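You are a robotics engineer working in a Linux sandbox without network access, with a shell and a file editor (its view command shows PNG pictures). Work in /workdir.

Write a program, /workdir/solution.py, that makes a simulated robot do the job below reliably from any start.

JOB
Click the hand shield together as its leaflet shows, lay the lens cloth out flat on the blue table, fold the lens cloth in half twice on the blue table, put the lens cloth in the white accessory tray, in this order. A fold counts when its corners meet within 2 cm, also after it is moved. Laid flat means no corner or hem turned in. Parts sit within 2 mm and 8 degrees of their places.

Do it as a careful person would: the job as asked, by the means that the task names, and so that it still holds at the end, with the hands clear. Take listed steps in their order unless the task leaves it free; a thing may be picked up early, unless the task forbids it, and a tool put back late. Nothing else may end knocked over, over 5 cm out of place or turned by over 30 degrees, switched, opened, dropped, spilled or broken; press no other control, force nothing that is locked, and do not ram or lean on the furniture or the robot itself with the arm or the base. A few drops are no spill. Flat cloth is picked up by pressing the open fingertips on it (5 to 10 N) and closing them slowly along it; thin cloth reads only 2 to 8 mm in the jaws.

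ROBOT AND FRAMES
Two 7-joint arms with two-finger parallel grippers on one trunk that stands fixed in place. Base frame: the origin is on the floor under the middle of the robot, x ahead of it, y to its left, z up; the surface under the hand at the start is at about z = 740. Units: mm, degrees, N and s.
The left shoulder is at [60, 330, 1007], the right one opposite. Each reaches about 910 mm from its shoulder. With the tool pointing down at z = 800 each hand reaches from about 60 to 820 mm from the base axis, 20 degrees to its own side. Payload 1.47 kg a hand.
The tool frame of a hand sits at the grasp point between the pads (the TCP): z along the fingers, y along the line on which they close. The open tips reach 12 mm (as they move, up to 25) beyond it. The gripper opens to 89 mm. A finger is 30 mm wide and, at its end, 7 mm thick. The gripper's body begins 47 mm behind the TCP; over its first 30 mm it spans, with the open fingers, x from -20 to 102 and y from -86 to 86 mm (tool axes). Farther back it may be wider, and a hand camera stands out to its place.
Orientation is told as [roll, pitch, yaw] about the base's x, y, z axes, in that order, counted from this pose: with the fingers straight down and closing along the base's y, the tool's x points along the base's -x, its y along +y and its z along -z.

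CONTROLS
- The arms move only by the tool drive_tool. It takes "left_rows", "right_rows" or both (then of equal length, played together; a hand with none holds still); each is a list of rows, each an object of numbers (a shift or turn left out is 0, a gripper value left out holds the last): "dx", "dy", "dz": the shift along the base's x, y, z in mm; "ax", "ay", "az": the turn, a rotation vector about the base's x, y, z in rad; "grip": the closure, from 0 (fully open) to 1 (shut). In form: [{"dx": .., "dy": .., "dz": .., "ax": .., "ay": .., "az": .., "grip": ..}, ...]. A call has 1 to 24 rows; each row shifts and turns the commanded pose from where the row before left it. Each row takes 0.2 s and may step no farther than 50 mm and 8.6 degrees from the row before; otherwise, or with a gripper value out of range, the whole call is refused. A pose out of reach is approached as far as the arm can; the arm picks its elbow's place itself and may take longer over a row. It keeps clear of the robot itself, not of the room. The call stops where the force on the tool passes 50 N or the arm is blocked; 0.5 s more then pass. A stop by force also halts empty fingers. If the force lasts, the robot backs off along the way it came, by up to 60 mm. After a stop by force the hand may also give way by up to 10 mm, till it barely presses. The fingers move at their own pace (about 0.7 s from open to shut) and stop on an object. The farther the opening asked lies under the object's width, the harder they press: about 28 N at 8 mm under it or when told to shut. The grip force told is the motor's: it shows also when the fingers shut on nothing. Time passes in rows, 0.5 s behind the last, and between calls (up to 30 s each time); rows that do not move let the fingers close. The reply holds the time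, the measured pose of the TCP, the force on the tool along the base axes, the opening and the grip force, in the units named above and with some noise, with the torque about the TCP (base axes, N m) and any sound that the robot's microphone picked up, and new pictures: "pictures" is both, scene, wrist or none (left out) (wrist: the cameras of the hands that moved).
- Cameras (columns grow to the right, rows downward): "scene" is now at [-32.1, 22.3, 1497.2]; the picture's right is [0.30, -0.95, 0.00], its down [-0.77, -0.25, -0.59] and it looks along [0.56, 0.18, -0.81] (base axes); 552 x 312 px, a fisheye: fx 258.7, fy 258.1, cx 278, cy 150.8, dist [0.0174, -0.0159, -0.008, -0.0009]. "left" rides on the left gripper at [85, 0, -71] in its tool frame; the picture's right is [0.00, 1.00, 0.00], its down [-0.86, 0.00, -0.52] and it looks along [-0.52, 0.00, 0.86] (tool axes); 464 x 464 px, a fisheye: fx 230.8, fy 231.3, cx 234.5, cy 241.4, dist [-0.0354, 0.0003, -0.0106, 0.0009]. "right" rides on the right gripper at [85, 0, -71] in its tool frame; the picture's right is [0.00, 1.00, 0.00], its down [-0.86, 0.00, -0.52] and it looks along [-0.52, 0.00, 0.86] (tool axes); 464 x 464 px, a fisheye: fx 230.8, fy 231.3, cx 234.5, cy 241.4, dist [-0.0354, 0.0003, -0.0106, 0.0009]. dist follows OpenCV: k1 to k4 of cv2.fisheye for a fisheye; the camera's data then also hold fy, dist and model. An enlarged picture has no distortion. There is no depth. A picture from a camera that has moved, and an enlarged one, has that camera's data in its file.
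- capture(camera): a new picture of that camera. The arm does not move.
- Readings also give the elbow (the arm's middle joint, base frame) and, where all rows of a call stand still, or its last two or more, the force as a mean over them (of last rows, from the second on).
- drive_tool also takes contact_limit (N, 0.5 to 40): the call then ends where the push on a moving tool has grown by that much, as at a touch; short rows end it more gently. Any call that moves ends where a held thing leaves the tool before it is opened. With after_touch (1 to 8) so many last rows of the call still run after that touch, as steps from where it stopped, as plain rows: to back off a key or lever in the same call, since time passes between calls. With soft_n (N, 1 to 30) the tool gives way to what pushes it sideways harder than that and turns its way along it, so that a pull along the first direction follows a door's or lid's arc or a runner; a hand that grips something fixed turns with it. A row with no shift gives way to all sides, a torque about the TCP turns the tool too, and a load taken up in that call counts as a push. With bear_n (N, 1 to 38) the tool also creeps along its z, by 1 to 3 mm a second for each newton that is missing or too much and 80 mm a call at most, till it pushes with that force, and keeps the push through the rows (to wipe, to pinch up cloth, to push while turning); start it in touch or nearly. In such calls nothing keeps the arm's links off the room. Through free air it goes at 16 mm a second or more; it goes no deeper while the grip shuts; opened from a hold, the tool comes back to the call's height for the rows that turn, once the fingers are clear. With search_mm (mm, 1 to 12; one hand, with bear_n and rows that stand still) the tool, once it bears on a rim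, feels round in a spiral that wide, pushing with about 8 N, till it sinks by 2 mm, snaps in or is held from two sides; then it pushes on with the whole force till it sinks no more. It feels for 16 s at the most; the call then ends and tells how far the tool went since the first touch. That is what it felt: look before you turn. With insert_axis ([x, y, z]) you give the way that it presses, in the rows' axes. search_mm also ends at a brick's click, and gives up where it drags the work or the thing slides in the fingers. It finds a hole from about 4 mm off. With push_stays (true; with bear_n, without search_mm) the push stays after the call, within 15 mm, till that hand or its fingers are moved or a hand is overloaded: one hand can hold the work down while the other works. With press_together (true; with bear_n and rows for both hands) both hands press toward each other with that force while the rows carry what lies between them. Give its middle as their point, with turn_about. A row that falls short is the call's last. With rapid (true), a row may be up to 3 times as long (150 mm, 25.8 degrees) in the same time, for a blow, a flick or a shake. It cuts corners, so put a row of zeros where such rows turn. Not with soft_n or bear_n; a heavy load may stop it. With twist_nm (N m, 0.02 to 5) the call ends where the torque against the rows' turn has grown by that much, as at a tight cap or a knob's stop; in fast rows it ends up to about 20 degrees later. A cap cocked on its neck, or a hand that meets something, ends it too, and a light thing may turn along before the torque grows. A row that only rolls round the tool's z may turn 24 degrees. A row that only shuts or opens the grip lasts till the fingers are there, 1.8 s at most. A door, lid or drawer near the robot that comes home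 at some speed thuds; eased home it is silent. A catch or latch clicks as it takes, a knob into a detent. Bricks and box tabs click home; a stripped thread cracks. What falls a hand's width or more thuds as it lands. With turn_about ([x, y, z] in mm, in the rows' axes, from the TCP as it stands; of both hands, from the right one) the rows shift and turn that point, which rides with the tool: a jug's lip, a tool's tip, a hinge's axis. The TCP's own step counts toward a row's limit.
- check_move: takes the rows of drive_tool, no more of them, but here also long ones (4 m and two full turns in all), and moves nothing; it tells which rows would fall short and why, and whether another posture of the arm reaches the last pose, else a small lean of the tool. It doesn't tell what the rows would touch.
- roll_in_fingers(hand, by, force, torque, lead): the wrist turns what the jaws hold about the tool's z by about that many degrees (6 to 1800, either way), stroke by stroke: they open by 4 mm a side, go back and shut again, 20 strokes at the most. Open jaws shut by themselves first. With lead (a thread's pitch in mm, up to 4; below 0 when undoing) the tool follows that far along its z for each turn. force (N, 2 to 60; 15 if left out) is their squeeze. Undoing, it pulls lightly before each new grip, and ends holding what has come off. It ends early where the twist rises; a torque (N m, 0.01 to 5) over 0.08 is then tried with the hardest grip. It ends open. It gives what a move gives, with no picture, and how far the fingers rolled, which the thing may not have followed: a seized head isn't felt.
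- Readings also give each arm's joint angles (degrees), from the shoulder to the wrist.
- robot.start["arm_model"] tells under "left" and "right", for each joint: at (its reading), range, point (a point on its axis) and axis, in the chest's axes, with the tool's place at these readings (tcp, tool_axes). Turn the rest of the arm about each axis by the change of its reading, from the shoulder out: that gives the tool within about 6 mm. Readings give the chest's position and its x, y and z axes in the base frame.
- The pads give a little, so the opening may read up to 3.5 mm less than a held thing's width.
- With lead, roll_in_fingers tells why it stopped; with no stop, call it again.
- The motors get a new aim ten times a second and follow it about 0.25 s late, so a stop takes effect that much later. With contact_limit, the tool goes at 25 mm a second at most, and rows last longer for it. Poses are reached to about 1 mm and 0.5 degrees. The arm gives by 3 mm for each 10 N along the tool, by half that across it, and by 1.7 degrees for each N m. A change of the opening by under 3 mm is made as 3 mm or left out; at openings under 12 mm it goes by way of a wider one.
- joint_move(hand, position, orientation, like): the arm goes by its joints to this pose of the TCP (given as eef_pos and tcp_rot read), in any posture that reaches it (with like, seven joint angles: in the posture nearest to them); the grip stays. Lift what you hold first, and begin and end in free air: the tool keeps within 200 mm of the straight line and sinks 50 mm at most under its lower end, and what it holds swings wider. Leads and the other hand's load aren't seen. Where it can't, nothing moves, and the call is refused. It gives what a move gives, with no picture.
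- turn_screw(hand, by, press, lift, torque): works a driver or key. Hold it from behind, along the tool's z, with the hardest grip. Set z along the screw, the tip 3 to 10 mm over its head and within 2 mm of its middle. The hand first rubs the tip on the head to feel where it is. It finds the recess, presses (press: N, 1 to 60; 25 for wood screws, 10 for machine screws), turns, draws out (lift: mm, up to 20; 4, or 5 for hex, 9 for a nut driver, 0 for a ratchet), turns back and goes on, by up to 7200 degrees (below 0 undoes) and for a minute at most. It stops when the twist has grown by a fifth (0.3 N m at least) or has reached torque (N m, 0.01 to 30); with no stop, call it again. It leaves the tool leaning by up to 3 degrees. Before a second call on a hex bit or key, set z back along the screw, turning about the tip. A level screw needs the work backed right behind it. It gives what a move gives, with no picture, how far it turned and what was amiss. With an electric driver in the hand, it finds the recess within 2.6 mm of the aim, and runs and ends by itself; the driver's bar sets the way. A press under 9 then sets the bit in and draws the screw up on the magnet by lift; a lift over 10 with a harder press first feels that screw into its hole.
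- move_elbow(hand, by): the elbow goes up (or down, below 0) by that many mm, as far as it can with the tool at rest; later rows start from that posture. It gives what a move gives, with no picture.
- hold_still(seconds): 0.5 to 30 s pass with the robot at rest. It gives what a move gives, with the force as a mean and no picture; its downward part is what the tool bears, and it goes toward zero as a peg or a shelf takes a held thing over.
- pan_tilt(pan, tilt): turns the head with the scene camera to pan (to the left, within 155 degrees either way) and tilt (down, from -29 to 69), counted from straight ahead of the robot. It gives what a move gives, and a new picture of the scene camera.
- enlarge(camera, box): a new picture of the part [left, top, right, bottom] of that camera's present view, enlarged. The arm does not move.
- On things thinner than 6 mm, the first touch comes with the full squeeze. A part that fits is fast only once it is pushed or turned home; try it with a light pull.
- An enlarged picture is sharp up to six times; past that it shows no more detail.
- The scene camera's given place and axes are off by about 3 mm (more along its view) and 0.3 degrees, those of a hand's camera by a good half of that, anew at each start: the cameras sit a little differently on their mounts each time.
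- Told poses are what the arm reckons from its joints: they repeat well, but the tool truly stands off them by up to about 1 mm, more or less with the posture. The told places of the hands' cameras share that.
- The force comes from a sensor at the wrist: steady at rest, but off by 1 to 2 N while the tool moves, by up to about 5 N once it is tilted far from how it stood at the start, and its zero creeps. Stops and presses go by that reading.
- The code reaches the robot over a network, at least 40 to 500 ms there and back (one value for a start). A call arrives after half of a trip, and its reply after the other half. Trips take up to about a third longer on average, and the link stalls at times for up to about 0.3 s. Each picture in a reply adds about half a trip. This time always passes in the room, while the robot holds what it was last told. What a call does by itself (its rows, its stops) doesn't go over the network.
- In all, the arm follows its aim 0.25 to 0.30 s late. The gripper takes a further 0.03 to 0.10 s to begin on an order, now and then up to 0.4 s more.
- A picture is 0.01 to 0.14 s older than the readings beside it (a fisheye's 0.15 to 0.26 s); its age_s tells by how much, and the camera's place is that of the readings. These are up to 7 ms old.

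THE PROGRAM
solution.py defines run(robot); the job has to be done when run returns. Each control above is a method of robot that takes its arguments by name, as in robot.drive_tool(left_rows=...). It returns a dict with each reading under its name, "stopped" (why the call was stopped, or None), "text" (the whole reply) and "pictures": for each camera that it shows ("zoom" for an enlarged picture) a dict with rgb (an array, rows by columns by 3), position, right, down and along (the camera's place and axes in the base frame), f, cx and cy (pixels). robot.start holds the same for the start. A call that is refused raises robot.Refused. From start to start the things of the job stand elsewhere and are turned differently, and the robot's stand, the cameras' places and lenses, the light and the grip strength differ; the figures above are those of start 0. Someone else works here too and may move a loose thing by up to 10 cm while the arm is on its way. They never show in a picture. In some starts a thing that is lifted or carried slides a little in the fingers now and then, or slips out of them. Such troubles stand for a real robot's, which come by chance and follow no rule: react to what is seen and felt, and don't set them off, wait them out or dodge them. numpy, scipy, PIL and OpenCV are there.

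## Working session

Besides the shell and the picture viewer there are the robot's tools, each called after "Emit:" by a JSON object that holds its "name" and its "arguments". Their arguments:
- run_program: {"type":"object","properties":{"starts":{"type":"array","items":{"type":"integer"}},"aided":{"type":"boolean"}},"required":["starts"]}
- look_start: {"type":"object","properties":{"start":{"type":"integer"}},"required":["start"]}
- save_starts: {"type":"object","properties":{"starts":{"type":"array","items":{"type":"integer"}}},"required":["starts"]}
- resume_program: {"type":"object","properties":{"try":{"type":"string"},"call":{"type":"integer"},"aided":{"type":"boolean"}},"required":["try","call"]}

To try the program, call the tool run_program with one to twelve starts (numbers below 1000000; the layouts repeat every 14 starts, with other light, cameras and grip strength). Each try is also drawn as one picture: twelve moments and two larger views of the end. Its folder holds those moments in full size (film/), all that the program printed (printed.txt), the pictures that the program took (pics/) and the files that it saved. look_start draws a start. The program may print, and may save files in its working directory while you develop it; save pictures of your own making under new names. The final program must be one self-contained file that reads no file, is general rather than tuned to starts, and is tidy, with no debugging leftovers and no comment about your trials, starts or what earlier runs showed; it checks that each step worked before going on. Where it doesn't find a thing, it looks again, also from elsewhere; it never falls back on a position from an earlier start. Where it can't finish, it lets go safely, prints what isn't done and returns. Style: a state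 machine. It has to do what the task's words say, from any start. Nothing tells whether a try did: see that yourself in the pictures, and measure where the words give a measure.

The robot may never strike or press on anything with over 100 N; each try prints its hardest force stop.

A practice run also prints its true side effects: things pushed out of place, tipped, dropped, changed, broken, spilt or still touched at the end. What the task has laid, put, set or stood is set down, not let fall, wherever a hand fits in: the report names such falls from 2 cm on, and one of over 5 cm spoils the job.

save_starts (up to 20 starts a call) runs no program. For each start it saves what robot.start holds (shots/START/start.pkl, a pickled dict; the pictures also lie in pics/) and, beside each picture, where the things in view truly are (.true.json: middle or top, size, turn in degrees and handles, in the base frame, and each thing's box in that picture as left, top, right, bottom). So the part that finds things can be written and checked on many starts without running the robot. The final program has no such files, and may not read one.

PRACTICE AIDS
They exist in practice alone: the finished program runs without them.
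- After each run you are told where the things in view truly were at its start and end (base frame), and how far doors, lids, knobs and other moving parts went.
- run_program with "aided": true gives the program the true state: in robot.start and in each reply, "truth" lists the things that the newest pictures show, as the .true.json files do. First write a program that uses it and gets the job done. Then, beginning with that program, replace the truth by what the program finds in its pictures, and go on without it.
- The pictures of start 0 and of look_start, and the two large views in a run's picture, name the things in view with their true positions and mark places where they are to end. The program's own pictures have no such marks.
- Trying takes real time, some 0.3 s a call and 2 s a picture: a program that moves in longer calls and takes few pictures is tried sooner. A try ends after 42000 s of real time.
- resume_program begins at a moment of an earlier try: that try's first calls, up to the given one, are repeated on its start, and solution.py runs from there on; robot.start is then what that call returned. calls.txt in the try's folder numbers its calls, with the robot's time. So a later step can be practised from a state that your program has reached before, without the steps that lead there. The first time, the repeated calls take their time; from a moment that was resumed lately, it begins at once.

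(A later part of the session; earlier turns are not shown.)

```bash
cd /workdir; cat dev/cloth.py
```

```text
# ---------------------------------------------------------------- the lens cloth

class Cloth:
    """Spreading the lens cloth, folding it and drawing it into the tray."""

    def __init__(self, rig, zone, tray):
        self.rig, self.zone, self.tray, self.left, self.right = rig, zone, tray, rig.left, rig.right
        self.outward = azimuth(self.right, zone(60, 60))
        self.shape, self.corners, self.slack = None, None, 0

    # ---- looking

    def clear_right(self):
        """Take the right hand out of the picture and out of the left arm's way."""
        now, zone = stance_of(self.right), self.zone
        if now[1] > zone(0, -200)[1] or now[2] < TABLE + 200:
            follow({self.right: [shifted(now, dy=-25, dz=max(0, TABLE + 115 - now[2])), stance(zone(10, -150, 150), now[3], 15, 90)]})
            self.right.travel(*pose_at(self.right, stance(zone(10, -230, 250), 225)))

    def survey(self):
        """Find the cloth's outline from high up, and the rectangle that it fills, if there is one."""
        for u, v in ((170, 195), (130, 420), (120, 60)):
            plan = Plan(look_over(self.left, self.zone(u, v), 350), self.zone(u, v), 235, TABLE + 2)
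            with suppress(Trouble):
                self.shape = Shape(plan, (plan.y > self.zone(0, -25)[1]) & (plan.x > self.zone(-25, 0)[0]))
                if self.shape.area > 5000:
                    break
        else:
            raise Trouble("the cloth is not in sight")
        self.corners = None
        with suppress(Trouble):
            corners = self.shape.rectangle()
            if abs(self.shape.area / np.prod(measures(corners)[:2]) - 1) < 0.13:
                self.corners = corners

    def see(self, arm, point, half):
        """The cloth round a point, as this hand's camera shows it from nearby."""
        arm.drive(STILL[:1])
        close = half < 80
        plan = Plan(arm.look(square(point, half, TABLE) if close else None), point, half + 10, TABLE + 2, 0.5 if close else 1.0)
        free = (plan.y > self.zone(0, 3)[1]) & (plan.x > self.zone(-12, 0)[0]) & (self.tray.distance(np.dstack([plan.x, plan.y])) > 0)
        return Shape(plan, free if close else plan.y > self.zone(0, 3)[1], 20 if close else 6)

    def fills(self, depths, widths, slack):
        """Whether the cloth fills a rectangle with sides in these ranges."""
        if self.corners is None:
            return False
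        depth, width, _ = measures(self.corners)
        return depths[0] <= depth <= depths[1] and widths[0] <= width <= widths[1] and np.less(self.shape.misfit(self.corners), slack).all()

    @property
    def overhangs(self):
        return self.shape.outline[:, 0].min() < self.zone(-3, 0)[0]

    @property
    def spread_out(self):
        return self.shape.area > 0.5 * SIDE ** 2 and self.fills((170, 320), (215, 320), 50)

    @property
    def flat(self):
        slack = self.slack
        return self.fills((293 - slack, 305), (288 - slack, 303), (9 + slack, 7 + slack / 2, 7 + slack / 2)) and not self.overhangs

    @property
    def halved(self):
        return self.fills((289, 304), (140, 154), (14, 10, 10))

    @property
    def quartered(self):
        return self.fills((135, 172), (135, 172), 22)

    @property
    def side_turned_in(self):
        return not self.fills((225, 320), (280, 308), (30, 20, 20))

    @property
    def placed(self):
        """Whether the spread cloth lies where both hands can work on it."""
        corners = self.corners
        grasp = (corners[0] + corners[3]) / 2 + [0, 14] if self.flat else corners[0] + 16
        return (not self.overhangs and reaches(self.right, grasp) and abs(measures(corners)[2]) < 18
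                and (corners > self.zone(0, 12)).all() and (corners < self.zone(350, 385)).all())

    @property
    def stowed(self):
        pic = self.tray.find()
        self.shape = Shape(Plan(pic, self.tray.pose.origin, 200, TABLE + 8), glare=2)
        self.corners = self.shape.rectangle()
        return self.quartered and self.tray.distance(self.shape.outline).max() < 0

    # ---- holding

    @property
    def span(self):
        return length(tip_of(self.left) - tip_of(self.right))

    def check_hold(self, arms):
        if not all(map(has_cloth, arms)):
            raise Slip("the cloth has slipped from the fingers")

    def both(self, pairs, speed=220.0):
        """Take the right and the left hand through pairs of stances."""
        follow({self.right: [pair[0] for pair in pairs], self.left: [pair[1] for pair in pairs]}, speed)

    def lifted(self, by):
        return [shifted(stance_of(arm), dz=by) for arm in (self.right, self.left)]

    def foothold(self, arm, shape, target, opening, yaw, lean):
        """The stance for a pinch near a target, with the fingers clear of the front edge, the board and the tray."""
        places = np.dstack([shape.plan.x, shape.plan.y])
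        soles = np.array([places + side * (opening / 2 + 8) * heading(yaw + 90) for side in (-1, 0, 1)])
        soles = np.concatenate([soles, soles + 30 * np.sign(lean) * heading(yaw - 180)])
        rim = self.tray.distance(soles)
        room = (soles[:3, ..., 0].min(0) > self.zone(4, 0)[0]) & (soles[..., 1].min(0) > self.zone(0, 11)[1])
        room &= (rim.min(0) > 10) | (rim.max(0) < -14)
        return footing(arm, shape.foothold(target, opening, yaw, lean, room), yaw, lean)

    def take_corners(self, goals):
        """Pinch corners after a closer look. Goals tell for each hand the corner, the way into the cloth, its yaw and its lean."""
        for opening in (41, 48, 56):
            follow({arm: [shifted(footing(arm, tip + 25 * inward, yaw, lean), dz=95)] for arm, (tip, inward, yaw, lean) in goals.items()},
                   opening=opening)
            places = {}
            for arm, (tip, inward, yaw, lean) in goals.items():
                shape = self.see(arm, tip + 15 * inward, 60)
                tip = shape.extreme(-inward, tip, 40)
                places[arm], goals[arm] = self.foothold(arm, shape, tip, opening, yaw, lean), (tip, shape.inward(tip), yaw, lean)
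            goals = {arm: goals[arm] for arm in pinch(places, opening, firmly=True)}
            if not goals:
                return
        raise Trouble("the fingers have not caught the corner")

    def corner(self, way):
        """The outline's corner toward a bearing, and the way into the cloth from there."""
        tip = self.shape.extreme(heading(way))
        return tip, self.shape.inward(tip)

    def set_down(self):
        """Bring what the hands hold over the table, let go of it and take the right hand away."""
        held = {arm: stance_of(arm) for arm in self.rig.arms if has_cloth(arm)}
        if held:
            ahead = max(0, self.zone(270, 0)[0] - max(place[0] for place in held.values()))
            follow({arm: [shifted(place, dz=max(0, TABLE + 50 - place[2])), shifted(place, ahead, dz=TABLE + 48 - place[2])]
                    for arm, place in held.items()}, 170)
        low = [arm for arm in self.rig.arms if tip_of(arm)[2] < TABLE + 80]
        if low:
            let_go(low, 45)
        self.clear_right()

    # ---- spreading

    def pair(self, u, v, height, span, lean, yaws=(0, 180)):
        """The stances of the two hands with a hem between them along the front edge."""
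        lean = min(lean, np.interp(self.zone.origin[0], [325, 365], [45, 27]))  # close to the trunk, it keeps the arms apart
        return (stance(self.zone(u, v, height), 180 + self.outward + yaws[0], lean, self.outward),
                stance(self.zone(u, v + span, height), yaws[1]))

    def stretch(self):
        """Move the left hand away from the right until the hem between them is taut."""
        left = self.left
        self.check_hold(self.rig.arms)
        taut = left.move(left.aim + [0, max(262 - self.span, 1), 0], speed=60, contact_limit=3.0)["stopped"]
        return self.span - (6 if taut else 0)

    def comb(self, taut=True, yaws=(0, 180), far=290):
        """Hang the cloth beyond the front edge and draw it over that edge, which opens what is turned in."""
        span = np.clip(self.span - 8, 175, 255 if taut else 320)
        self.both([self.pair(20, 55, 290, span, 42, yaws), self.pair(-48, 55, 285, span, 45, yaws)])
        span = self.stretch() if taut else span
        self.both([self.pair(*step, span, lean, yaws) for *step, lean in ((-48, 50, 100, 42), (0, 45, 58, 30), (far, 40, 48, 25))], 170)
        self.check_hold(self.rig.arms)
        return span

    def loose_end(self, other, toward):
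        """The stance for a pinch at the cloth's outermost end, at the one across from it, or at the one toward a bearing."""
        shape, zone = self.shape, self.zone
        out = shape.outline - shape.middle
        reach = np.linalg.norm(out, axis=1) - np.maximum(shape.outline[:, 0] - zone(275, 0)[0], 0)
        if other:
            reach[out @ out[reach.argmax()] > 0] = 0
        tip = shape.outline[reach.argmax()] if toward is None else shape.extreme(heading(toward))
        if shape.area > 0.57 * SIDE ** 2:  # held at a corner, it would hang with two corners together
            tip = shape.extreme(across(unit(shape.middle - tip)), tip, 85)
        places = [self.foothold(self.left, shape, tip, 42, yaw, lean) for yaw in range(120, 300, 30) for lean in (8, -8)]
        return min(places, key=lambda place: length(place[:2] - tip) + max(0, place[0] + 105 * heading(place[3] - 180)[0] - zone(370, 0)[0]))

    def trail(self, other, toward):
        """Lift the cloth by a loose end and draw it over the front edge, so that a corner comes last."""
        left, zone, place = self.left, self.zone, self.loose_end(other, toward)
        follow({left: [shifted(place, dz=110)]}, opening=42)
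        if pinch({left: place}, 42, firmly=True):
            raise Trouble("the fingers have not caught the cloth")
        follow({left: [shifted(place, dz=220)] + [stance(zone(*step), 180) for step in (
            (0, 70, 400), (-60, 30, 380), (-60, 25, 140), (0, 25, 60), (195, 90, 60))]})
        self.check_hold([left])

    def take_tail(self):
        """Draw the trailing cloth on until its last corner lies on the table, and take that with the right hand."""
        left, right, zone = self.left, self.right, self.zone
        follow({right: [stance(zone(*step), 180 + self.outward, 35, self.outward) for step in ((-10, -100, 150), (0, 15, 115))]}, opening=45)
        for _ in range(7):
            shape = self.see(right, zone(80, 95), 120)
            tip = shape.outline[np.argmax(np.linalg.norm(shape.outline - tip_of(left)[:2], axis=1))]
            short = shape.outline[:, 0].min() < zone(14, 0)[0]
            if not short and tip[1] > zone(0, 30)[1]:
                break
            step = at(28 * heading(25 if short else 70), 36 if short else 0)
            follow({left: [shifted(stance_of(left), *step)]}, 120)
        self.check_hold([left])
        distance, height = length(tip - tip_of(left)[:2]), tip_of(left)[2] - TABLE
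        if distance < 145 or distance + 0.75 * height < 235 or not reaches(right, tip + 18 * shape.inward(tip)):
            raise Trouble("no corner trails within reach")
        self.take_corners({right: (tip, shape.inward(tip), 180 + self.outward, 25)})
        if right.opening > 2.65:
            raise Trouble("more than one corner trails")

    def take_next_corner(self):
        """Comb the cloth out, and change the left hand over to the corner that then trails."""
        self.both([self.lifted(50)])
        self.comb(taut=False)
        let_go([self.left], 45)
        self.survey()
        tip, inward = self.corner(-165)
        distance = length(tip - tip_of(self.right)[:2])
        if distance < 135:
            raise Trouble("the cloth is still doubled")
        if distance < 195:
            follow({self.right: [shifted(stance_of(self.right), dy=-10, dz=85)]})
        self.take_corners({self.left: (tip, inward, 180 + np.clip(bearing(inward), -60 if distance > 195 else 0, 45), 12)})
        follow({self.left: [shifted(stance_of(self.left), dy=max(0, 200 - distance), dz=30)]})

    def spread(self):
        """Comb the cloth out from two neighbouring corners and leave it on the table."""
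        self.both([self.lifted(50)])
        self.comb()
        self.set_down()

    def lay_back(self, dab):
        """Lift the cloth by its near corners, lay it toward the robot and let them hang over the front edge.

        With dab, the far hem is first laid down the other way round, which opens it where it is turned under.
        """
        slant, yaws = measures(self.corners)[2], (0, 135)
        self.take_corners({self.right: (*self.corner(slant - 135), 180 + self.outward, 20), self.left: (*self.corner(slant + 135), 135, 12)})
        span = self.span - 4
        self.both([self.lifted(40)])
        self.both([self.pair(150, 48, 220, span, 25, yaws), self.pair(235, 48, 315, span, 25, yaws)])
        span = self.stretch()
        if dab:
            self.both([self.pair(*step, span, 25, yaws) for step in ((90, 48, 310), (140, 48, 270), (250, 48, 140))], 150)
            self.rig.drive({self.left: STILL * 4})
        self.both([self.pair(275, 48, 315, span, 25, yaws)])
        self.both([self.pair(*step, span, lean, yaws) for *step, lean in ((220, 48, 280, 25), (0, 52, 58, 33), (-48, 52, 14, 38))], 150)
        self.rig.drive({arm: arm.rows(opening=45) + STILL[:1] + arm.rows(arm.aim + [-8, 0, 90]) for arm in self.rig.arms})
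        self.clear_right()

    def turn_round(self):
        """Lift the cloth by its right side and comb it out from there, which turns it by a quarter."""
        slant = measures(self.corners)[2]
        self.take_corners({self.right: (*self.corner(slant - 135), 170 + self.outward, 20), self.left: (*self.corner(slant - 45), 135, 12)})
        span = self.span - 12
        right = stance(self.zone(30, 50, 250), 190 + self.outward, 40, self.outward)
        self.both([self.lifted(120), (right, stance(right[:3] + at(span * heading(45), 0), 180))])
        self.comb(yaws=(15, 225), far=285)
        self.set_down()

    def slide(self):
        """Slide the spread cloth to the middle of the zone, drawing it on the line that also turns it straight."""
        depth, width, slant = measures(self.corners)
        axes, centre = np.array([heading(slant), heading(slant + 90)]), self.corners.mean(0)
        hidden = max(0, SIDE - 6 - depth) if self.overhangs else 0
        shift = self.zone(22 + depth / 2 + hidden, 36 + width / 2) - centre
        moment = -math.radians(slant) * (0.38 * SIDE) ** 2
        if length(shift) < abs(moment) / 190:
            shift = abs(moment) / 190 * unit(shift + [10, 0])
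        line = centre + np.clip(moment / length(shift), -95, 95) * across(unit(shift)) + np.arange(200.0)[:, None] * unit(shift)
        beyond = np.maximum(np.abs((line - centre) @ axes.T) - [depth / 2 - 28, width / 2 - 50], 0).sum(1)
        contact = line[np.flatnonzero(beyond <= beyond.min())[-1]]
        contact = np.maximum(contact, self.zone(22, 60))
        rub(self.left, stance(at(contact, TABLE), 180 + slant), 70, shift + math.radians(slant) * across(contact - centre), -slant)

    # ---- folding

    def crease(self, grip, u, v, height, way=90.0, pitch=90.0, roll=0.0):
        """The stances of the two hands that hold a crease from this point of the zone along a bearing."""
        span, pitches = grip
        return [stance_from(at(self.zone(u, v) + far * heading(way), TABLE + height + 14 * math.sin(math.radians(abs(lean)))),
                            turn(at(heading(way), 0), roll) @ tool(way + 180, lean, way), way + 180)
                for far, lean in ((0, min(pitch, pitches[0])), (span, pitches[1]))]

    def hang(self, way, v):
        """Lift the crease and draw the two halves over the front edge. Tells the hands' distance and their leans."""
        held = self.lifted(0)
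        grip = length(held[1][:2] - held[0][:2]) - 2, [place[4:] @ heading(way) for place in held]
        self.both([self.lifted(135), self.crease(grip, 60, v, 160), self.crease(grip, -48, v, 155)], 140)
        self.check_hold(self.rig.arms)
        self.both([self.crease(grip, -48, v, 85), self.crease(grip, 15, v, 68)], 110)
        return grip

    def fold_once(self):
        """Lift the cloth by both ends of its middle line, lay the halves on each other and swing them round to the board."""
        right, left = self.right, self.left
        a, b = self.shape.middles(self.corners)
        line, way = unit(b - a), bearing(b - a)
        places = {right: footing(right, a + 14 * line, way + 180, 30), left: footing(left, b - 8 * line, way + 180, -12)}
        follow({arm: [shifted(place, dz=110)] for arm, place in places.items()})
        if pinch(places, 40):
            raise Trouble("the fingers have not caught the cloth")
        grip = self.hang(way, 95)
        self.both([self.crease(grip, *step) for step in (
            (55, 95, 45, 84), (70, 95, 28, 70), (72, 95, 20, 55, 40), (68, 90, 16, 42, 36, 10),
            (60, 83, 14, 30, 30, 18), (50, 68, 12, 17, 20, 22), (42, 48, 10, 7, 12, 22))], 130)
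        let_go(self.rig.arms)
        self.clear_right()

    def fold_again(self):
        """The same with the strip, which is laid straight ahead. Only at the very hem do the fingers catch both layers."""
        right, left = self.right, self.left
        a, b = self.shape.middles(self.corners)
        line, way = unit(b - a), bearing(b - a)
        place, over = footing(right, a + max(14, self.zone(0, 60)[1] - a[1]) * line, way + 180, 47), footing(left, b, way + 180, 3)
        follow({right: 2 * [shifted(place, dz=110)], left: [shifted(over, dz=130), shifted(over, dz=30)]}, opening=40)
        left.drive(STILL[:1])
        hem = hem_near(left.look(square(b, 30, TABLE)), b, line)
        if pinch({right: place, left: footing(left, hem - 5 * line, way + 180, -12)}, 40):
            raise Trouble("the fingers have not caught the cloth")
        grip = self.hang(way, 55)
        self.both([self.crease(grip, 130, 55, 26), self.crease(grip, 178, 55, 11)], 110)
        let_go(self.rig.arms)
        self.clear_right()

    def stow(self, inset=27, opening=46):
        """Draw the folded cloth by its closed corner, which ties all layers, round to the tray and in along its diagonal."""
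        left, zone, tray = self.left, self.zone, self.tray.pose
        way = bearing(self.corners[3] - self.corners[1])
        place = footing(left, self.corners[3] - inset * heading(way), way + 180, -6)
        left.travel(*pose_at(left, shifted(place, dz=90)))
        if pinch({left: place}, opening):
            raise Trouble("the fingers have not caught the cloth")
        entry = heading(tray.yaw + 135)
        start, end = place[:2], tray.origin[:2] + (85 - inset) * entry
        knots = np.array([start, start + 95 * heading(way + 50), zone(305, 150), zone(305, 290), end - 250 * entry, end])
        points = interpolate.BSpline([0, 0, 0, 0, 0.35, 0.6, 1, 1, 1, 1], knots, 3)(np.linspace(0, 1, 33))
        path = []
        for before, point in zip(points, points[1:]):
            way += math.degrees(length(point - before) / 121 * math.sin(math.radians(bearing(point - before) - way)))
            height = np.interp(length(point - end), [0, 110, 190, 260, 330], [18, 36, 50, 50, 24])
            path.append(stance(at(point, TABLE + height), way + 180, 6, way + 180))
        follow({left: path}, 160)
        self.check_hold([left])
        press([left], 3, [{}, {}, {"grip": grip_for(50)}, {}])
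        left.move(left.aim + 80 * UP)
```

```bash
cd /workdir; cat dev/vis.py
```

```text
# ---------------------------------------------------------------- finding rigid things

def shades(rgb):
    return np.moveaxis(cv2.GaussianBlur(rgb.astype(np.float32), (0, 0), 0.6), 2, 0)


def cyan(rgb):
    r, g, b = shades(rgb)
    return (g + b) / 2 - r


def green(rgb):
    r, g, b = shades(rgb)
    return np.minimum(g - r, 1.5 * (g - b))


def amber(rgb):
    """Yellow, also where it is overexposed to white."""
    r, g, b = shades(rgb)
    return np.maximum(np.minimum(r, g) - b, 2.5 * (np.minimum(r, g) - 195))


def not_red(rgb):
    r, g, _ = shades(rgb)
    return np.minimum(g - r, 0)


def dull(rgb):
    r, g, _ = shades(rgb)
    return g - 1.5 * r


def black(rgb):
    return -shades(rgb).max(0)


def red(rgb):
    r, g, b = shades(rgb)
    return r > 1.4 * np.maximum(g, b) + 5


def colours(pic, points):
    """Red, green and blue where the picture shows these points."""
    pixels = project(pic, points)
    return [ndimage.map_coordinates(shade, pixels.T[::-1], order=1) for shade in shades(pic["rgb"])]


def biggest(mask):
    labels, count = ndimage.label(mask)
    return labels == 1 + np.bincount(labels.ravel())[1:].argmax() if count else mask


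def hull(mask):
    """The mask with its dents and holes filled."""
    points = cv2.findNonZero(mask.astype(np.uint8))
    return mask if points is None else cv2.fillConvexPoly(mask.astype(np.uint8), cv2.convexHull(points), 1) > 0


def oblong(plan, mask):
    """The corners of the smallest oblong round a mask of the plan."""
    return plan.place(cv2.boxPoints(cv2.minAreaRect(cv2.findNonZero(mask.astype(np.uint8)))))


def block(x, y, z, bevel=0.0):
    """The corners of a box with these spans, its edges cut back by bevel."""
    corners = np.array([[a, b, c] for a in x for b in y for c in z], float)
    inward = np.sign(corners.mean(0) - corners) * bevel
    return np.concatenate([corners + inward * (1 - keep) for keep in np.eye(3)]) if bevel else corners


def slab(long, wide, low, high):
    return block((-long / 2, long / 2), (-wide / 2, wide / 2), (low, high))


def edge(a, b, outward, spacing=1.5):
    """Samples along a straight edge, as rows of point, direction and outward vector."""
    a, b = np.array(a, float), np.array(b, float)
    count = max(1, int(length(b - a) / spacing))
    return np.array([[a + (k + 0.5) / count * (b - a), unit(b - a), outward] for k in range(count)], float)


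def edge_marks(pic, image, edges, pose, reach):
    """Where the image falls most steeply across each edge sample: pixels, normals and the fall."""
    here = project(pic, pose(edges[:, 0]))
    along, outward = (project(pic, pose(edges[:, 0] + 0.1 * edges[:, k])) - here for k in (1, 2))
    normal = along[:, ::-1] * [-1, 1] / np.maximum(np.linalg.norm(along, axis=1), 1e-9)[:, None]
    normal *= np.sign((normal * outward).sum(1))[:, None]
    steps = np.arange(-reach - 2, reach + 2.01, 0.25)
    spots = here[:, None] + steps[:, None] * normal[:, None]
    profile = ndimage.map_coordinates(image, [spots[..., 1], spots[..., 0]], order=1, mode="nearest")
    fall = -4 * ndimage.gaussian_filter1d(profile, 2.5, order=1, mode="nearest")[:, 8:-8]
    return here + steps[8:-8][fall.argmax(1), None] * normal, normal, fall.max(1)


def align(views, edges_of, pose, free, reaches, least=3.0):
    """Move a model's edges onto those in the (picture, image) views: the pose, and the share that fits."""
    def moved(values):
        by = np.zeros(6)
        by[list(free)] = values
        return pose.nudged(by)

    def misses(values):
        trial = moved(values)
        return strong * np.concatenate([((project(pic, trial(edges[:, 0])) - pixels) * normal).sum(1)
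                                        for pic, edges, pixels, normal, _ in marks])

    for reach in reaches:
        marks = []
        for pic, image in views:
            edges = edges_of(pic, pose)
            marks.append((pic, edges, *edge_marks(pic, image, edges, pose, reach)))
        strong = np.concatenate([mark[4] > least for mark in marks])
        found = optimize.least_squares(lambda values: np.r_[misses(values), 0.02 * values], np.zeros(len(free)),
                                       loss="cauchy", f_scale=reach / 5, max_nfev=20)
        pose = moved(found.x)
    return pose, float(np.mean(strong & (np.abs(found.fun[:len(strong)]) < reaches[-1] / 2)))


class Model:
    """A rigid thing made of convex blocks, with the shade that sets it off from its surroundings."""

    def __init__(self, name, shade, blocks, gap=0.0):
        self.name, self.shade, self.blocks, self.gap = name, shade, blocks, gap
        self.size = np.concatenate(blocks).max(0) * [2, 2, 1]

    def edges(self, pic, pose):
        """Samples of the outline that this camera sees."""
        eye = pose.inverse()(pic["position"])
        view = frame(-eye, np.cross(eye, [0.3, 1, 0.1]))
        def flatten(points):
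            local = (points - eye) @ view
            return (100 * local[..., :2] / local[..., 2:]).astype(np.float32)
        outlines = [corners[cv2.convexHull(flatten(corners), returnPoints=False).ravel()] for corners in self.blocks]
        samples = []
        for outline in outlines:
            others = [flatten(other) for other in outlines if other is not outline]
            for a, b in zip(outline, np.roll(outline, 1, 0)):
                outward = unit(np.cross(a - eye, b - eye))
                samples += [s for s in edge(a, b, outward * np.sign(outward @ (a - outline.mean(0))))
                            if abs(s[0, 0]) >= self.gap / 2
                            and all(cv2.pointPolygonTest(other, flatten(s[0]).tolist(), True) < -0.3 for other in others)]
        return np.array(samples)

    def fit(self, pic, pose, free=(0, 1, 5), reaches=(8, 4, 2, 1.5), front=np.inf):
        """The pose and the share of the outline that fits; with front, of so many mm at the +x end alone."""
        def edges_of(view, trial):
            edges = self.edges(view, trial)
            return edges[edges[:, 0, 0] > self.size[0] / 2 - front]
        scale = pic["f"] / length(pic["position"] - pose.origin)
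        return align([(pic, self.shade(pic["rgb"]))], edges_of, pose, free, [max(2, r * scale) for r in reaches])

    def stances(self, guess):
        """The ways in which it may rest at a guessed place, each with the freedoms that this leaves."""
        yield guess, (0, 1, 5)

    def locate(self, pic, *guesses):
        """The best fit near the guesses. A tilted, raised or sunken pose is taken only where it fits clearly better."""
        fits = []
        resting = [(*self.fit(pic, stance, free, (11, 7, 3, 1.5)), free) for guess in guesses for stance, free in self.stances(guess)]
        for pose, share, free in sorted(resting, key=lambda fit: -fit[1])[:2]:
            best = share
            for nearer in (0, 16, -14):
                if best > 0.85:
                    break
                start = Pose(pose.origin + nearer * unit(pic["position"] - pose.origin), pose.axes)
                loose, loose_share = self.fit(pic, self.fit(pic, start, free, (9, 4))[0], range(6), (4, 3, 2, 1.5))
                if loose_share > best + 0.08:
                    best, found = loose_share, Pose(loose.origin - 2 * unit(pic["position"] - loose.origin), loose.axes)
            if best > share and max((pose.inverse() @ found).tilt, abs(found.origin[2] - pose.origin[2])) > (3 if best > 0.9 else 6):
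                pose = found
            fits.append((best - 0.08 * (best > share), pose, best))
        return max(fits, key=lambda fit: fit[0])[1:]

    def guesses(self, plan, allowed, count=3):
        """The level poses at which the plan shows this thing's oblong best."""
        image = self.shade(plan.rgb)
        middle = (np.array(image.shape[::-1]) - 1) / 2
        best, best_yaw = np.zeros(image.shape), np.zeros(image.shape)
        for yaw in range(0, 180, 6):
            spin = cv2.getRotationMatrix2D(tuple(middle), -yaw, 1)
            turned = cv2.warpAffine(image, spin, image.shape[::-1], borderMode=cv2.BORDER_REPLICATE)
            sides = []
            for axis in (0, 1):
                half, span = round(self.size[axis] / 2 / plan.step), round(0.9 * self.size[1 - axis] / plan.step)
                slope = np.clip(ndimage.gaussian_filter1d(turned, 0.8, axis, order=1), -15, 15)
                sides += [np.roll(ndimage.uniform_filter1d(ndimage.maximum_filter1d(s * slope, 4, axis), span, 1 - axis), s * half, axis)
                          for s in (-1, 1)]
            score = cv2.warpAffine(np.mean(sides, 0) + np.min(sides, 0), spin, image.shape[::-1], flags=cv2.WARP_INVERSE_MAP)
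            best_yaw[score > best] = yaw
            best = np.maximum(best, score)
        best = ndimage.gaussian_filter(best, 1.0) * (allowed & plan.seen)
        poses = []
        for _ in range(count):
            cell = np.unravel_index(best.argmax(), best.shape)
            if best[cell] < 4:
                break
            poses.append(level([plan.x[cell], plan.y[cell]], plan.z - self.size[2], best_yaw[cell]))
            best[np.hypot(plan.x - plan.x[cell], plan.y - plan.y[cell]) < 35] = 0
        return poses


class GripModel(Model):
    """The grip has a foot at one end, and may have fallen on its side."""

    def stances(self, guess):
        for yaw in (guess.yaw, guess.yaw + 180):
            upright = level(guess.origin, guess.origin[2], yaw)
            yield upright, (0, 1, 5)
            for roll in (90, -90):
                for middle in (12, 30):
                    yield upright.nudged([0, 0, 14, roll, 0, 0]).nudged([0, 0, -middle, 0, 0, 0]), (0, 2, 4)


def calibrate(arm):
    """Find the hand camera's true place from how it sees the open fingers, and its colour cast from the grey gripper."""
    half = arm.opening / 2
    edges = np.concatenate([e for s in (-1, 1) for e in (
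        edge([15, s * (half + 7.29), -2], [15, s * (half + 7.29), 9], [0, s, 0], 0.6),
        edge([14, s * (half + 3.5), 12.55], [14, s * (half + 6), 12.55], UP, 0.2),
        edge([-11, s * half, 11.98], [11, s * half, 11.98], UP, 1),
        edge([-15.06, s * half, -12], [-15.06, s * half, 7], [-1, 0, 0], 1))])
    arm.lens, views = arm.rig.capture(arm.name), []
    for box in ([95, 270, 175, 350], [294, 270, 374, 350]):
        pic = mounted(arm.rig.enlarge(arm.name, box), Pose(np.zeros(3)))
        views.append((pic, -60 * np.log(shades(pic["rgb"]).max(0) + 20)))
    guesses = [(np.zeros(3), 40)] + [(corner, 14) for corner in block((-1, 2), (-1.2, 1.2), (-3.5, 0.5))]
    fingers, share = max((align(views, lambda pic, pose: edges, Pose(guess), (0, 1, 2), (reach, 8, 4, 2), 1.5) for guess, reach in guesses),
                         key=lambda fit: fit[1])
    if share > 0.28 and length(fingers.origin) < 9:
        arm.eye = CAMERA_IN_TOOL - fingers.origin + [0.35, 0.1, -2.2]
    body = arm.lens["rgb"][395:440, 150:320].reshape(-1, 3)
    grey = body[body.max(1) < 250].sum(0) + 1.0
    arm.gains = np.minimum(grey.max() / grey, 1.5)


CLEAR = Model("clear cover glass", cyan, [slab(108.4, 51.4, 0, 3)])
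FILTER = Model("dark green filter glass", green, [slab(108, 51, 2.5, 3)])
RETAINER = Model("yellow retainer", amber, [slab(108.3, 51.3, 0, 12)])
GRIP = GripModel("black grip", black, [block((-55, 55), (-14, 14), (20, 42), 4.5), block((15, 55), (-14.2, 14.2), (0, 20)),
                                       block((-32, -20), (-6, 6), (0, 20))])
HOLDER = Model("window holder", not_red, [slab(115.2, 58.2, 18.2, 18.5)], gap=40)
SHELL = Model("red shell", lambda rgb: -not_red(rgb), [slab(259, 204, 28.5, 29)])
SOCKET = Model("grip socket", dull, [slab(47.2, 35.2, 0, 9.5)])
```

```bash
cd /workdir; cat dev/asm.py
```

```text
# ---------------------------------------------------------------- the hand shield

FLIP = np.diag([1.0, -1.0, -1.0])
BOARD = TABLE + 10
SHELL_FLOOR = BOARD + 3
CLEARANCE = BOARD + 48
HOVER = 5.0


class Part:
    """A part of the shield: the height at which it waits, how it lies in the fingers and where it goes."""

    def __init__(self, model, mount, rest, seat, depth, ahead=0.0, play=(1.9, 3.0), snaps=False):
        self.model, self.mount, self.rest, self.play, self.snaps = model, mount, rest, play, snaps
        self.width = model.size[1] - 0.3
        self.seat = Pose([-ahead, 0, seat])
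        self.hold = Pose([-ahead, 0, depth], FLIP)
        self.rim = mount.size[2] + 0.2 - seat


PARTS = (Part(CLEAR, HOLDER, BOARD + 8, 5.5, 20.5),
         Part(FILTER, HOLDER, BOARD + 8, 8.5, 20.5),
         Part(CLEAR, HOLDER, BOARD + 8, 11.5, 20.5),
         Part(RETAINER, HOLDER, BOARD, 15, 27.8, play=(2.8, 4.0), snaps=True),
         Part(GRIP, SOCKET, BOARD, 0, 47, ahead=35, play=(8.0, 8.0), snaps=True))


def raised(pose, by):
    return Pose(pose.origin + by * UP, pose.axes)


def is_green(pic, pose):
    r, g, b = np.median(colours(pic, square(pose.origin, 12, pose.origin[2])), axis=1)
    return g > 1.25 * max(r, b)


def handy(arm, hands, bias=0.0):
    """Of several poses of the tool, the one for which the wrist turns least."""
    return min(hands, key=lambda hand: abs(wrap(hand.yaw - bearing(hand.origin - arm.model.shoulder) - bias)))


class Shield:
    """Finding the shield's parts and putting them in."""

    def __init__(self, rig):
        self.rig, self.todo = rig, list(PARTS)
        self.middle = self.spot_shell()
        self.arm, self.helper = (rig.left, rig.right) if self.middle[1] > 110 else (rig.right, rig.left)
        self.mounts, self.overview, self.emptied, self.surveys = {}, None, [], 0
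        self.found = self.held = None
        self.homes, self.tare, self.fast = {}, 0.0, False

    @property
    def part(self):
        return self.todo[0]

    @property
    def place(self):
        """Where the present part belongs."""
        return self.mounts[self.part.mount] @ self.part.seat

    @property
    def rest(self):
        """The height at which the present part waits, as this arm reckons heights."""
        return self.part.rest + self.mounts[HOLDER].origin[2] - SHELL_FLOOR

    @property
    def outline(self):
        """The corners of the shell."""
        return self.mounts[SOCKET](SHELL.blocks[0] + [54, 0, 0])

    @property
    def holding(self):
        return self.held is not None and self.arm.holds(self.part.width)

    def spot_shell(self):
        """The middle of the red shell, as the head sees it."""
        for pan in (None, 15, -15, 40):
            if pan is not None:
                for arm in self.rig.arms:
                    arm.park()
                self.rig.robot.pan_tilt(pan=pan, tilt=54)
            plan = Plan(self.rig.capture("scene"), (600, 100), (300, 550), BOARD + 15, 4.0)
            shell = biggest(ndimage.binary_opening(red(plan.rgb) & plan.seen, iterations=2))
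            if shell.sum() * plan.step ** 2 > 38000:
                return np.array([plan.x[shell].mean(), plan.y[shell].mean()])
        raise Trouble("the shield's shell is not in sight")

    def survey(self):
        """Look over the board from high up, each time from another place, and find the holder and the socket."""
        offset = ((-50, -85), (-90, -20), (-60, -170), (-130, -90))[self.surveys % 4]
        self.surveys += 1
        axes = tool(180, 8, 0)
        self.arm.travel(at(self.middle + offset, TABLE + 370) - axes @ CAMERA_IN_TOOL, axes, 70)
        self.overview, self.emptied = self.arm.look(), []
        plan = Plan(self.overview, self.middle, 280, SHELL_FLOOR + SHELL.size[2], 2.0)
        shell = biggest(ndimage.binary_opening(red(plan.rgb), iterations=2))
        if shell.sum() * plan.step ** 2 < 25000:
            self.middle = self.spot_shell()
            raise Trouble("the shield's shell is not where it was")
        corners = oblong(plan, shell)
        self.middle = corners.mean(0)
        yaw = bearing(max(np.diff(corners[:3], axis=0), key=length))
        floor = self.mounts[HOLDER].origin[2] if self.mounts else SHELL_FLOOR
        options = []
        for ahead in (yaw, yaw + 180):
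            pose, _ = SHELL.fit(self.overview, level(self.middle, floor, ahead), reaches=(12, 6, 4, 3), front=245)
            options.append({HOLDER: pose.nudged([46, 0, 0, 0, 0, -90 * self.arm.side]), SOCKET: pose.nudged([-54, 0, 0, 0, 0, 0])})
        self.mounts = max(options, key=lambda mounts: sum(model.fit(self.overview, pose, (0, 1), (6, 4, 3))[1]
                                                          for model, pose in mounts.items()))

    def look_down(self, target, yaw):
        """A picture from 160 mm straight over a point, with the camera toward a bearing."""
        axes = tool(yaw + 180)
        self.arm.travel(target + 160 * UP - axes @ CAMERA_IN_TOOL, axes)
        return self.arm.look()

    def move_mounts(self, model, pose):
        change = pose @ self.mounts[model].inverse()
        self.mounts = {key: change @ mount for key, mount in self.mounts.items()}

    def measure(self, model):
        """Measure the holder or the socket from above, if enough of its rim shows: the picture and that share."""
        guess = self.mounts[model]
        pic = self.look_down(guess(model.size * UP), guess.yaw)
        pose, rim = model.fit(pic, guess, (0, 1, 5) if self.part.snaps else (0, 1, 2, 5))
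        if rim > 0.8 and abs(pose.origin[2] - SHELL_FLOOR) < 6:
            self.move_mounts(model, pose)
        return pic, rim

    def candidates(self):
        """Where the overview may show the present part. The first glass may lie on the holder, and then comes first."""
        part, model = self.part, self.part.model
        plan = Plan(self.overview, self.middle + [-40, -70], 340, self.rest + model.size[2], 2.0)
        allowed = plan.x > self.middle[0] - 330
        for place in self.emptied:
            allowed &= np.hypot(plan.x - place[0], plan.y - place[1]) > 25
        ranked = []
        for guess in model.guesses(plan, allowed, 4):
            pose, share = model.locate(self.overview, guess)
            mistaken = part in PARTS[:3] and is_green(self.overview, pose) != (model is FILTER)
            if share > 0.6 and (not mistaken or length(pose.origin - self.place.origin) < 45):
                middle = on_plane(self.overview, project(self.overview, pose(model.size * UP / 2)), self.rest + model.size[2] / 2)
                distance = length(middle - self.place.origin) * {PARTS[0]: 1, PARTS[2]: -1}.get(part, 0)
                ranked.append((distance / 1500 - share, Pose(pose.origin + middle - pose(model.size * UP / 2), pose.axes)))
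        return [pose for _, pose in sorted(ranked, key=lambda item: item[0])]

    def find(self):
        """Look at the candidates from nearby, and measure the one that is the part."""
        part, model = self.part, self.part.model
        if part.mount is SOCKET:
            self.measure(SOCKET)
        for pose in self.candidates():
            centre = pose(model.size * UP / 2)
            hand = self.grasp(level(centre, self.rest, pose.yaw) if model is not GRIP else pose)
            if max(arm.model.ease(hand) for arm in self.rig.arms) < 0:
                continue
            guesses = [level(centre, self.rest, pose.yaw)]
            if model is not GRIP and length(centre - self.place.origin) < 70:
                rim = self.place.origin[2] + part.rim
                guesses.append(level(on_plane(self.overview, project(self.overview, centre), rim + model.size[2] / 2), rim, pose.yaw))
            pic = self.look_down(centre + ([-60, 0, 10] if model is GRIP else 0), hand.yaw)
            self.found, share = model.locate(pic, *guesses)
            if share > 0.65 and self.is_part(pic, self.found):
                return
        raise Trouble(f"the {model.name} is not in sight")

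    def is_part(self, pic, pose):
        """Tell by colour what the outline leaves open: a clear glass has a blue border, and the grip is grey all over."""
        model = self.part.model
        if model is GRIP:
            shade = np.median(colours(pic, pose([[x, 0, 30] for x in range(-45, 46, 10)])), axis=1)
            return shade.max() < min(1.25 * shade.min() + 4, 150)
        if model is CLEAR:
            edges = model.edges(pic, pose)
            r, g, b = colours(pic, pose(edges[:, 0] - 1.5 * edges[:, 2]))
            return np.percentile((b - np.maximum(r, 0.8 * g)) / (b + 20), 35) > 0.05
        return model is not FILTER or is_green(pic, pose)

    def grasp(self, pose):
        """The tool's pose for taking the part where it lies."""
        turns = (0,) if self.part.model is GRIP and pose.tilt < 45 else (0, 180)
        hands = [pose.nudged([0, 0, 0, 0, 0, yaw]) @ self.part.hold.inverse() for yaw in turns]
        return handy(self.arm, hands, -35 * self.arm.side)

    def take(self, arm, hand, width):
        """Go down over a thing with the tool at this pose and shut the fingers on it."""
        along = hand.axes[:, 2]
        over = hand.origin - 45 * along
        arm.travel(at(over, max(over[2], CLEARANCE + 25)), hand.axes, width + 21)
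        self.tare = arm.force[2]
        if arm.feel(hand.origin):
            if length(arm.position - hand.origin) > 9:
                raise Trouble("the fingers came down on something")
            arm.move(arm.aim - 3.5 * along)
        elif not self.part.snaps:
            arm.drive(STILL)
            arm.home_in(hand)
        arm.drive(STILL[:1] + arm.rows(opening=width - (12 if self.part.snaps else 5)))
        if not arm.holds(width):
            raise Trouble(f"the {self.part.model.name} is not in the fingers")

    def pick(self):
        """Take the part; tells whether it is already over its seat."""
        hand = self.grasp(self.found)
        offset = length(self.found.origin - self.place.origin)
        if offset > 60 or self.arm not in self.homes:
            self.homes[self.arm] = hand
        self.take(self.arm, hand, self.part.width)
        self.held = self.part.hold
        self.emptied.append(self.found.origin)
        return self.part.snaps and offset < 4

    def carry(self, arm, hand):
        """Lift what is held over the shell's walls and bring it above a pose of the tool."""
        height = CLEARANCE + max(self.part.hold.origin[2], 23)
        ways = self.mounts[SOCKET].inverse()([arm.aim, hand.origin])
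        if self.part.model is GRIP and ways[:, 0].max() < 10 and np.abs(ways[:, 1]).max() < 60:
            height -= 22  # it passes through the shell's open end
        arm.move(at(arm.aim, max(height, arm.aim[2])), speed=160)
        arm.travel(at(hand.origin, height), hand.axes)

    def put_back(self, arm):
        """Set down what an arm holds where that came from."""
        hand = self.homes[arm]
        self.carry(arm, hand)
        arm.move(hand.origin + 20 * UP)
        arm.feel(hand.origin - 14 * UP, 2.5)
        self.let_go(arm)

    def let_go(self, arm):
        self.held = None
        arm.drive(arm.rows(opening=arm.opening + 12) + arm.rows(arm.aim - 65 * arm.aim_axes[:, 2]))

    def stand_up(self):
        """The helper lifts the fallen grip by one end and hands it over, to be set down on its foot."""
        arm, helper, lying = self.arm, self.helper, self.found
        side_up = np.sign(lying.axes[2, 1])
        ends = [Pose([x, 13 * side_up, 21], frame(np.array([0, -side_up, 0]), UP * np.sign(x) * side_up)) for x in (-26, 35)]
        lying = Pose(lying([0, 0, 21]), turn(UP, lying.yaw) @ turn([1, 0, 0], 90 * side_up)).nudged([0, 0, -21, 0, 0, 0])
        hand = handy(helper, [lying @ end for end in ends])
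        giving = lying.inverse() @ hand
        taking = Pose([-35, 0, 47], FLIP if giving.origin[0] < 0 else DOWN).inverse()
        meetings = [level([430, 40 * arm.side], TABLE + 200, yaw + 90 * (1 + arm.side * side_up))
                    .nudged([0, 0, 0, 45 * side_up, 0, 0]) for yaw in (-25, 25)]
        meeting = max(meetings, key=lambda grip: min(helper.model.ease(grip @ giving), arm.model.ease(grip @ taking)))
        front = self.mounts[SOCKET].nudged([-116, 0, BOARD - SHELL_FLOOR, 0, 0, 0])
        self.homes = {helper: hand, arm: handy(arm, [front.nudged([0, 0, 0, 0, 0, yaw]) @ taking for yaw in (90, -90)])}
        arm.park()
        self.take(helper, hand, GRIP.size[2] + 2.5)
        helper.move(helper.aim + 90 * UP)
        giving = meeting @ giving
        helper.travel(giving.origin, giving.axes)
        self.take(arm, meeting @ taking, self.part.width)
        helper.drive(helper.rows(opening=72) + helper.rows(helper.aim - 90 * giving.axes[:, 2]))
        helper.park()
        self.put_back(arm)

    def size_up(self):
        """Bring the part over the shell's floor and see how it lies in the fingers; tells whether that will do."""
        arm, part = self.arm, self.part
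        self.carry(arm, Pose(self.mounts[SOCKET]([-part.seat.origin[0], 0, 0]), (self.place @ part.hold.inverse()).axes))
        guess = arm.pose @ part.hold
        pic = arm.look(guess(block((15 if part.model is GRIP else -65, 68), (-36, 36), (-5, 15))))
        if part.model is GRIP:
            pose, share = GRIP.fit(pic, guess, (0, 1, 2), (10, 6, 3, 1.5, 1), front=8)
        else:
            pose, share = part.model.fit(pic, guess, (0, 1, 2, 4), (8, 4, 2, 1.5, 1))
        if share < 0.35:
            return False
        self.held = arm.pose.inverse() @ pose
        slide = part.hold.inverse() @ self.held
        return abs(slide.origin[0]) < part.play[0] and abs(slide.origin[2]) < part.play[1] and slide.tilt < 3

    def line_up(self):
        """Hold the part just over the rim and compare its front end with the mount's in one picture."""
        arm, part = self.arm, self.part
        hover = raised(self.place @ self.held.inverse(), part.rim + HOVER)
        arm.drive(arm.rows(at(hover.origin, arm.aim[2]), hover.axes) + STILL[:1] + arm.rows(hover.origin + 10 * UP))
        if arm.feel(hover.origin):
            raise Trouble(f"the {part.model.name} touched before the rim")
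        arm.drive(STILL)
        mount, size = self.mounts[part.mount], part.mount.size
        pic = arm.look(mount(block((size[0] / 2 - 30, size[0] / 2 + 12), (-size[1] / 2 - 9, size[1] / 2 + 9), (0, size[2]))))
        mount, share = part.mount.fit(pic, mount, (0, 1), (4, 2, 1, 0.7), front=10)
        if share < 0.5:
            raise Trouble(f"the {part.mount.name} is not where it was")
        self.move_mounts(part.mount, mount)
        pose, share = part.model.fit(pic, arm.pose @ self.held, (0,), (1.6, 1, 0.7), front=1)
        if share > 0.5:
            self.held = arm.pose.inverse() @ pose
        if not part.snaps:  # the fingers have as little play in the holder's gaps as the glass has: share it
            self.held = self.held.nudged([-(part.hold.inverse() @ self.held).origin[0] / 2, 0, 0, 0, 0, 0])

    def enter(self):
        """Dip the near side or corner below the rim, slide it against the wall, which centres the light shell, and level."""
        arm, part, place = self.arm, self.part, self.place
        inside = part.mount.size[:2] - 7
        low = np.sign((arm.model.shoulder - place.origin) @ place.axes)[:2] * [part.snaps, 1]
        corner = Pose(at(low * inside / 2, 0) - at(part.seat.origin, 0))
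        slope = np.degrees(5 * low / inside)

        def rows(aside, tilt, speed, height=-3.5):
            moved = place.nudged([aside * low[0], aside * low[1], part.rim + height, 0, 0, 0])
            hand = moved @ corner.nudged([0, 0, 0, -tilt * slope[1], tilt * slope[0], 0]) @ corner.inverse() @ self.held.inverse()
            return arm.rows(hand.origin, hand.axes, speed=speed) + STILL[:1]

        free = arm.force, arm.torque
        arm.drive(rows(-1.5, 1, 20, HOVER) + rows(-1.5, 1, 20) + STILL[:1])
        self.ease_in(*free)
        arm.drive(rows(1.5, 1, 8) + rows(1.2, 0, 6) + STILL[:1])
        self.ease_in(*free)

    def ease_in(self, free_force, free_torque):
        """While an end of the part or a finger bears on the rim, slide lightly away from there and push on."""
        arm, axes = self.arm, self.place.axes
        slides = [1.0, 1.0, 1.4, 1.4, 1.8, 1.8]
        while arm.force[2] - free_force[2] > 2 and self.part.model is not RETAINER:
            if not slides:
                raise Trouble(f"the {self.part.model.name} does not go in")
            force = arm.force - free_force
            torque = arm.torque - free_torque + np.cross(self.held.origin[2] * UP, force)
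            slide, relief = slides.pop() * np.sign(torque @ axes[:, 1]), 0.6 * (force[2] - 1) * UP
            arm.drive(arm.rows(arm.aim + relief) + STILL[:1] + arm.rows(arm.aim + slide * axes[:, 0], speed=4) + STILL[:1]
                      + arm.rows(arm.aim - relief, speed=20) + STILL)
            self.held = self.held.nudged([-slide, 0, 0, 0, 0, 0])

    def seat(self):
        """Lower the part to its seat, and press it home if it is one that snaps in."""
        arm, part = self.arm, self.part
        depth = (self.place @ self.held.inverse()).origin[2]
        for limit in (3.0, 9.0):
            arm.feel(arm.aim - (arm.position[2] - depth + 3) * UP, limit)
            if arm.position[2] < depth + 4.5:
                break
        else:
            raise Trouble(f"the {part.model.name} jams")
        self.fast = part.snaps and self.press()
        if part.snaps and not self.fast:
            raise Trouble(f"the {part.model.name} does not snap in")
        self.let_go(arm)

    def press(self):
        """Push harder step by step until it snaps; failing that sound, try whether a light pull lifts the shell."""
        arm = self.arm
        start, top = arm.position, arm.position[2]
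        push = 0.35 * unit(at(arm.model.shoulder - start, 0)) - UP  # the arm gives outward under load
        for force in (20, 29, 35, 40, 43):
            step = 0.62 * (force - arm.force[2]) * push + 0.15 * at(arm.force, 0)
            arm.drive(arm.rows(arm.aim + step, speed=30) + STILL)
            if self.rig.snapped or arm.position[2] < top - 5:
                break
        start = at(start, arm.position[2])
        arm.drive(arm.rows(start, speed=40) + STILL[:1])
        if self.rig.snapped:
            return True
        arm.drive(arm.rows(start + 6 * UP, speed=20) + 2 * STILL)
        hangs = arm.force[2] < self.tare - 1.7
        arm.feel(start, 2.5)
        return hangs

    def sits(self):
        """Whether the present part is in its place: a glass leaves the rim free, the others have snapped in."""
        model = self.part.model
        pic, rim = self.measure(HOLDER)
        if not self.part.snaps:
            return rim > 0.88 and self.is_part(pic, self.place)
        if not (self.fast or self.rig.snapped):
            return False
        if model is GRIP:
            pic = self.look_down(self.place([0, 55, 30]), self.place.yaw)
        pose, share = model.fit(pic, self.place, reaches=(7, 4, 1.8))
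        error = self.place.inverse() @ pose
        if share < 0.35 or length(error.origin) > 8 or abs(error.yaw) > 5:
            return self.rig.snapped
        self.move_mounts(self.part.mount, pose @ self.part.seat.inverse())
        return True

    def check(self):
        """Tick the present part off if it sits."""
        done = self.sits()
        if done:
            self.todo.pop(0)
            self.homes, self.fast, self.rig.snapped = {}, False, False
        return done
```

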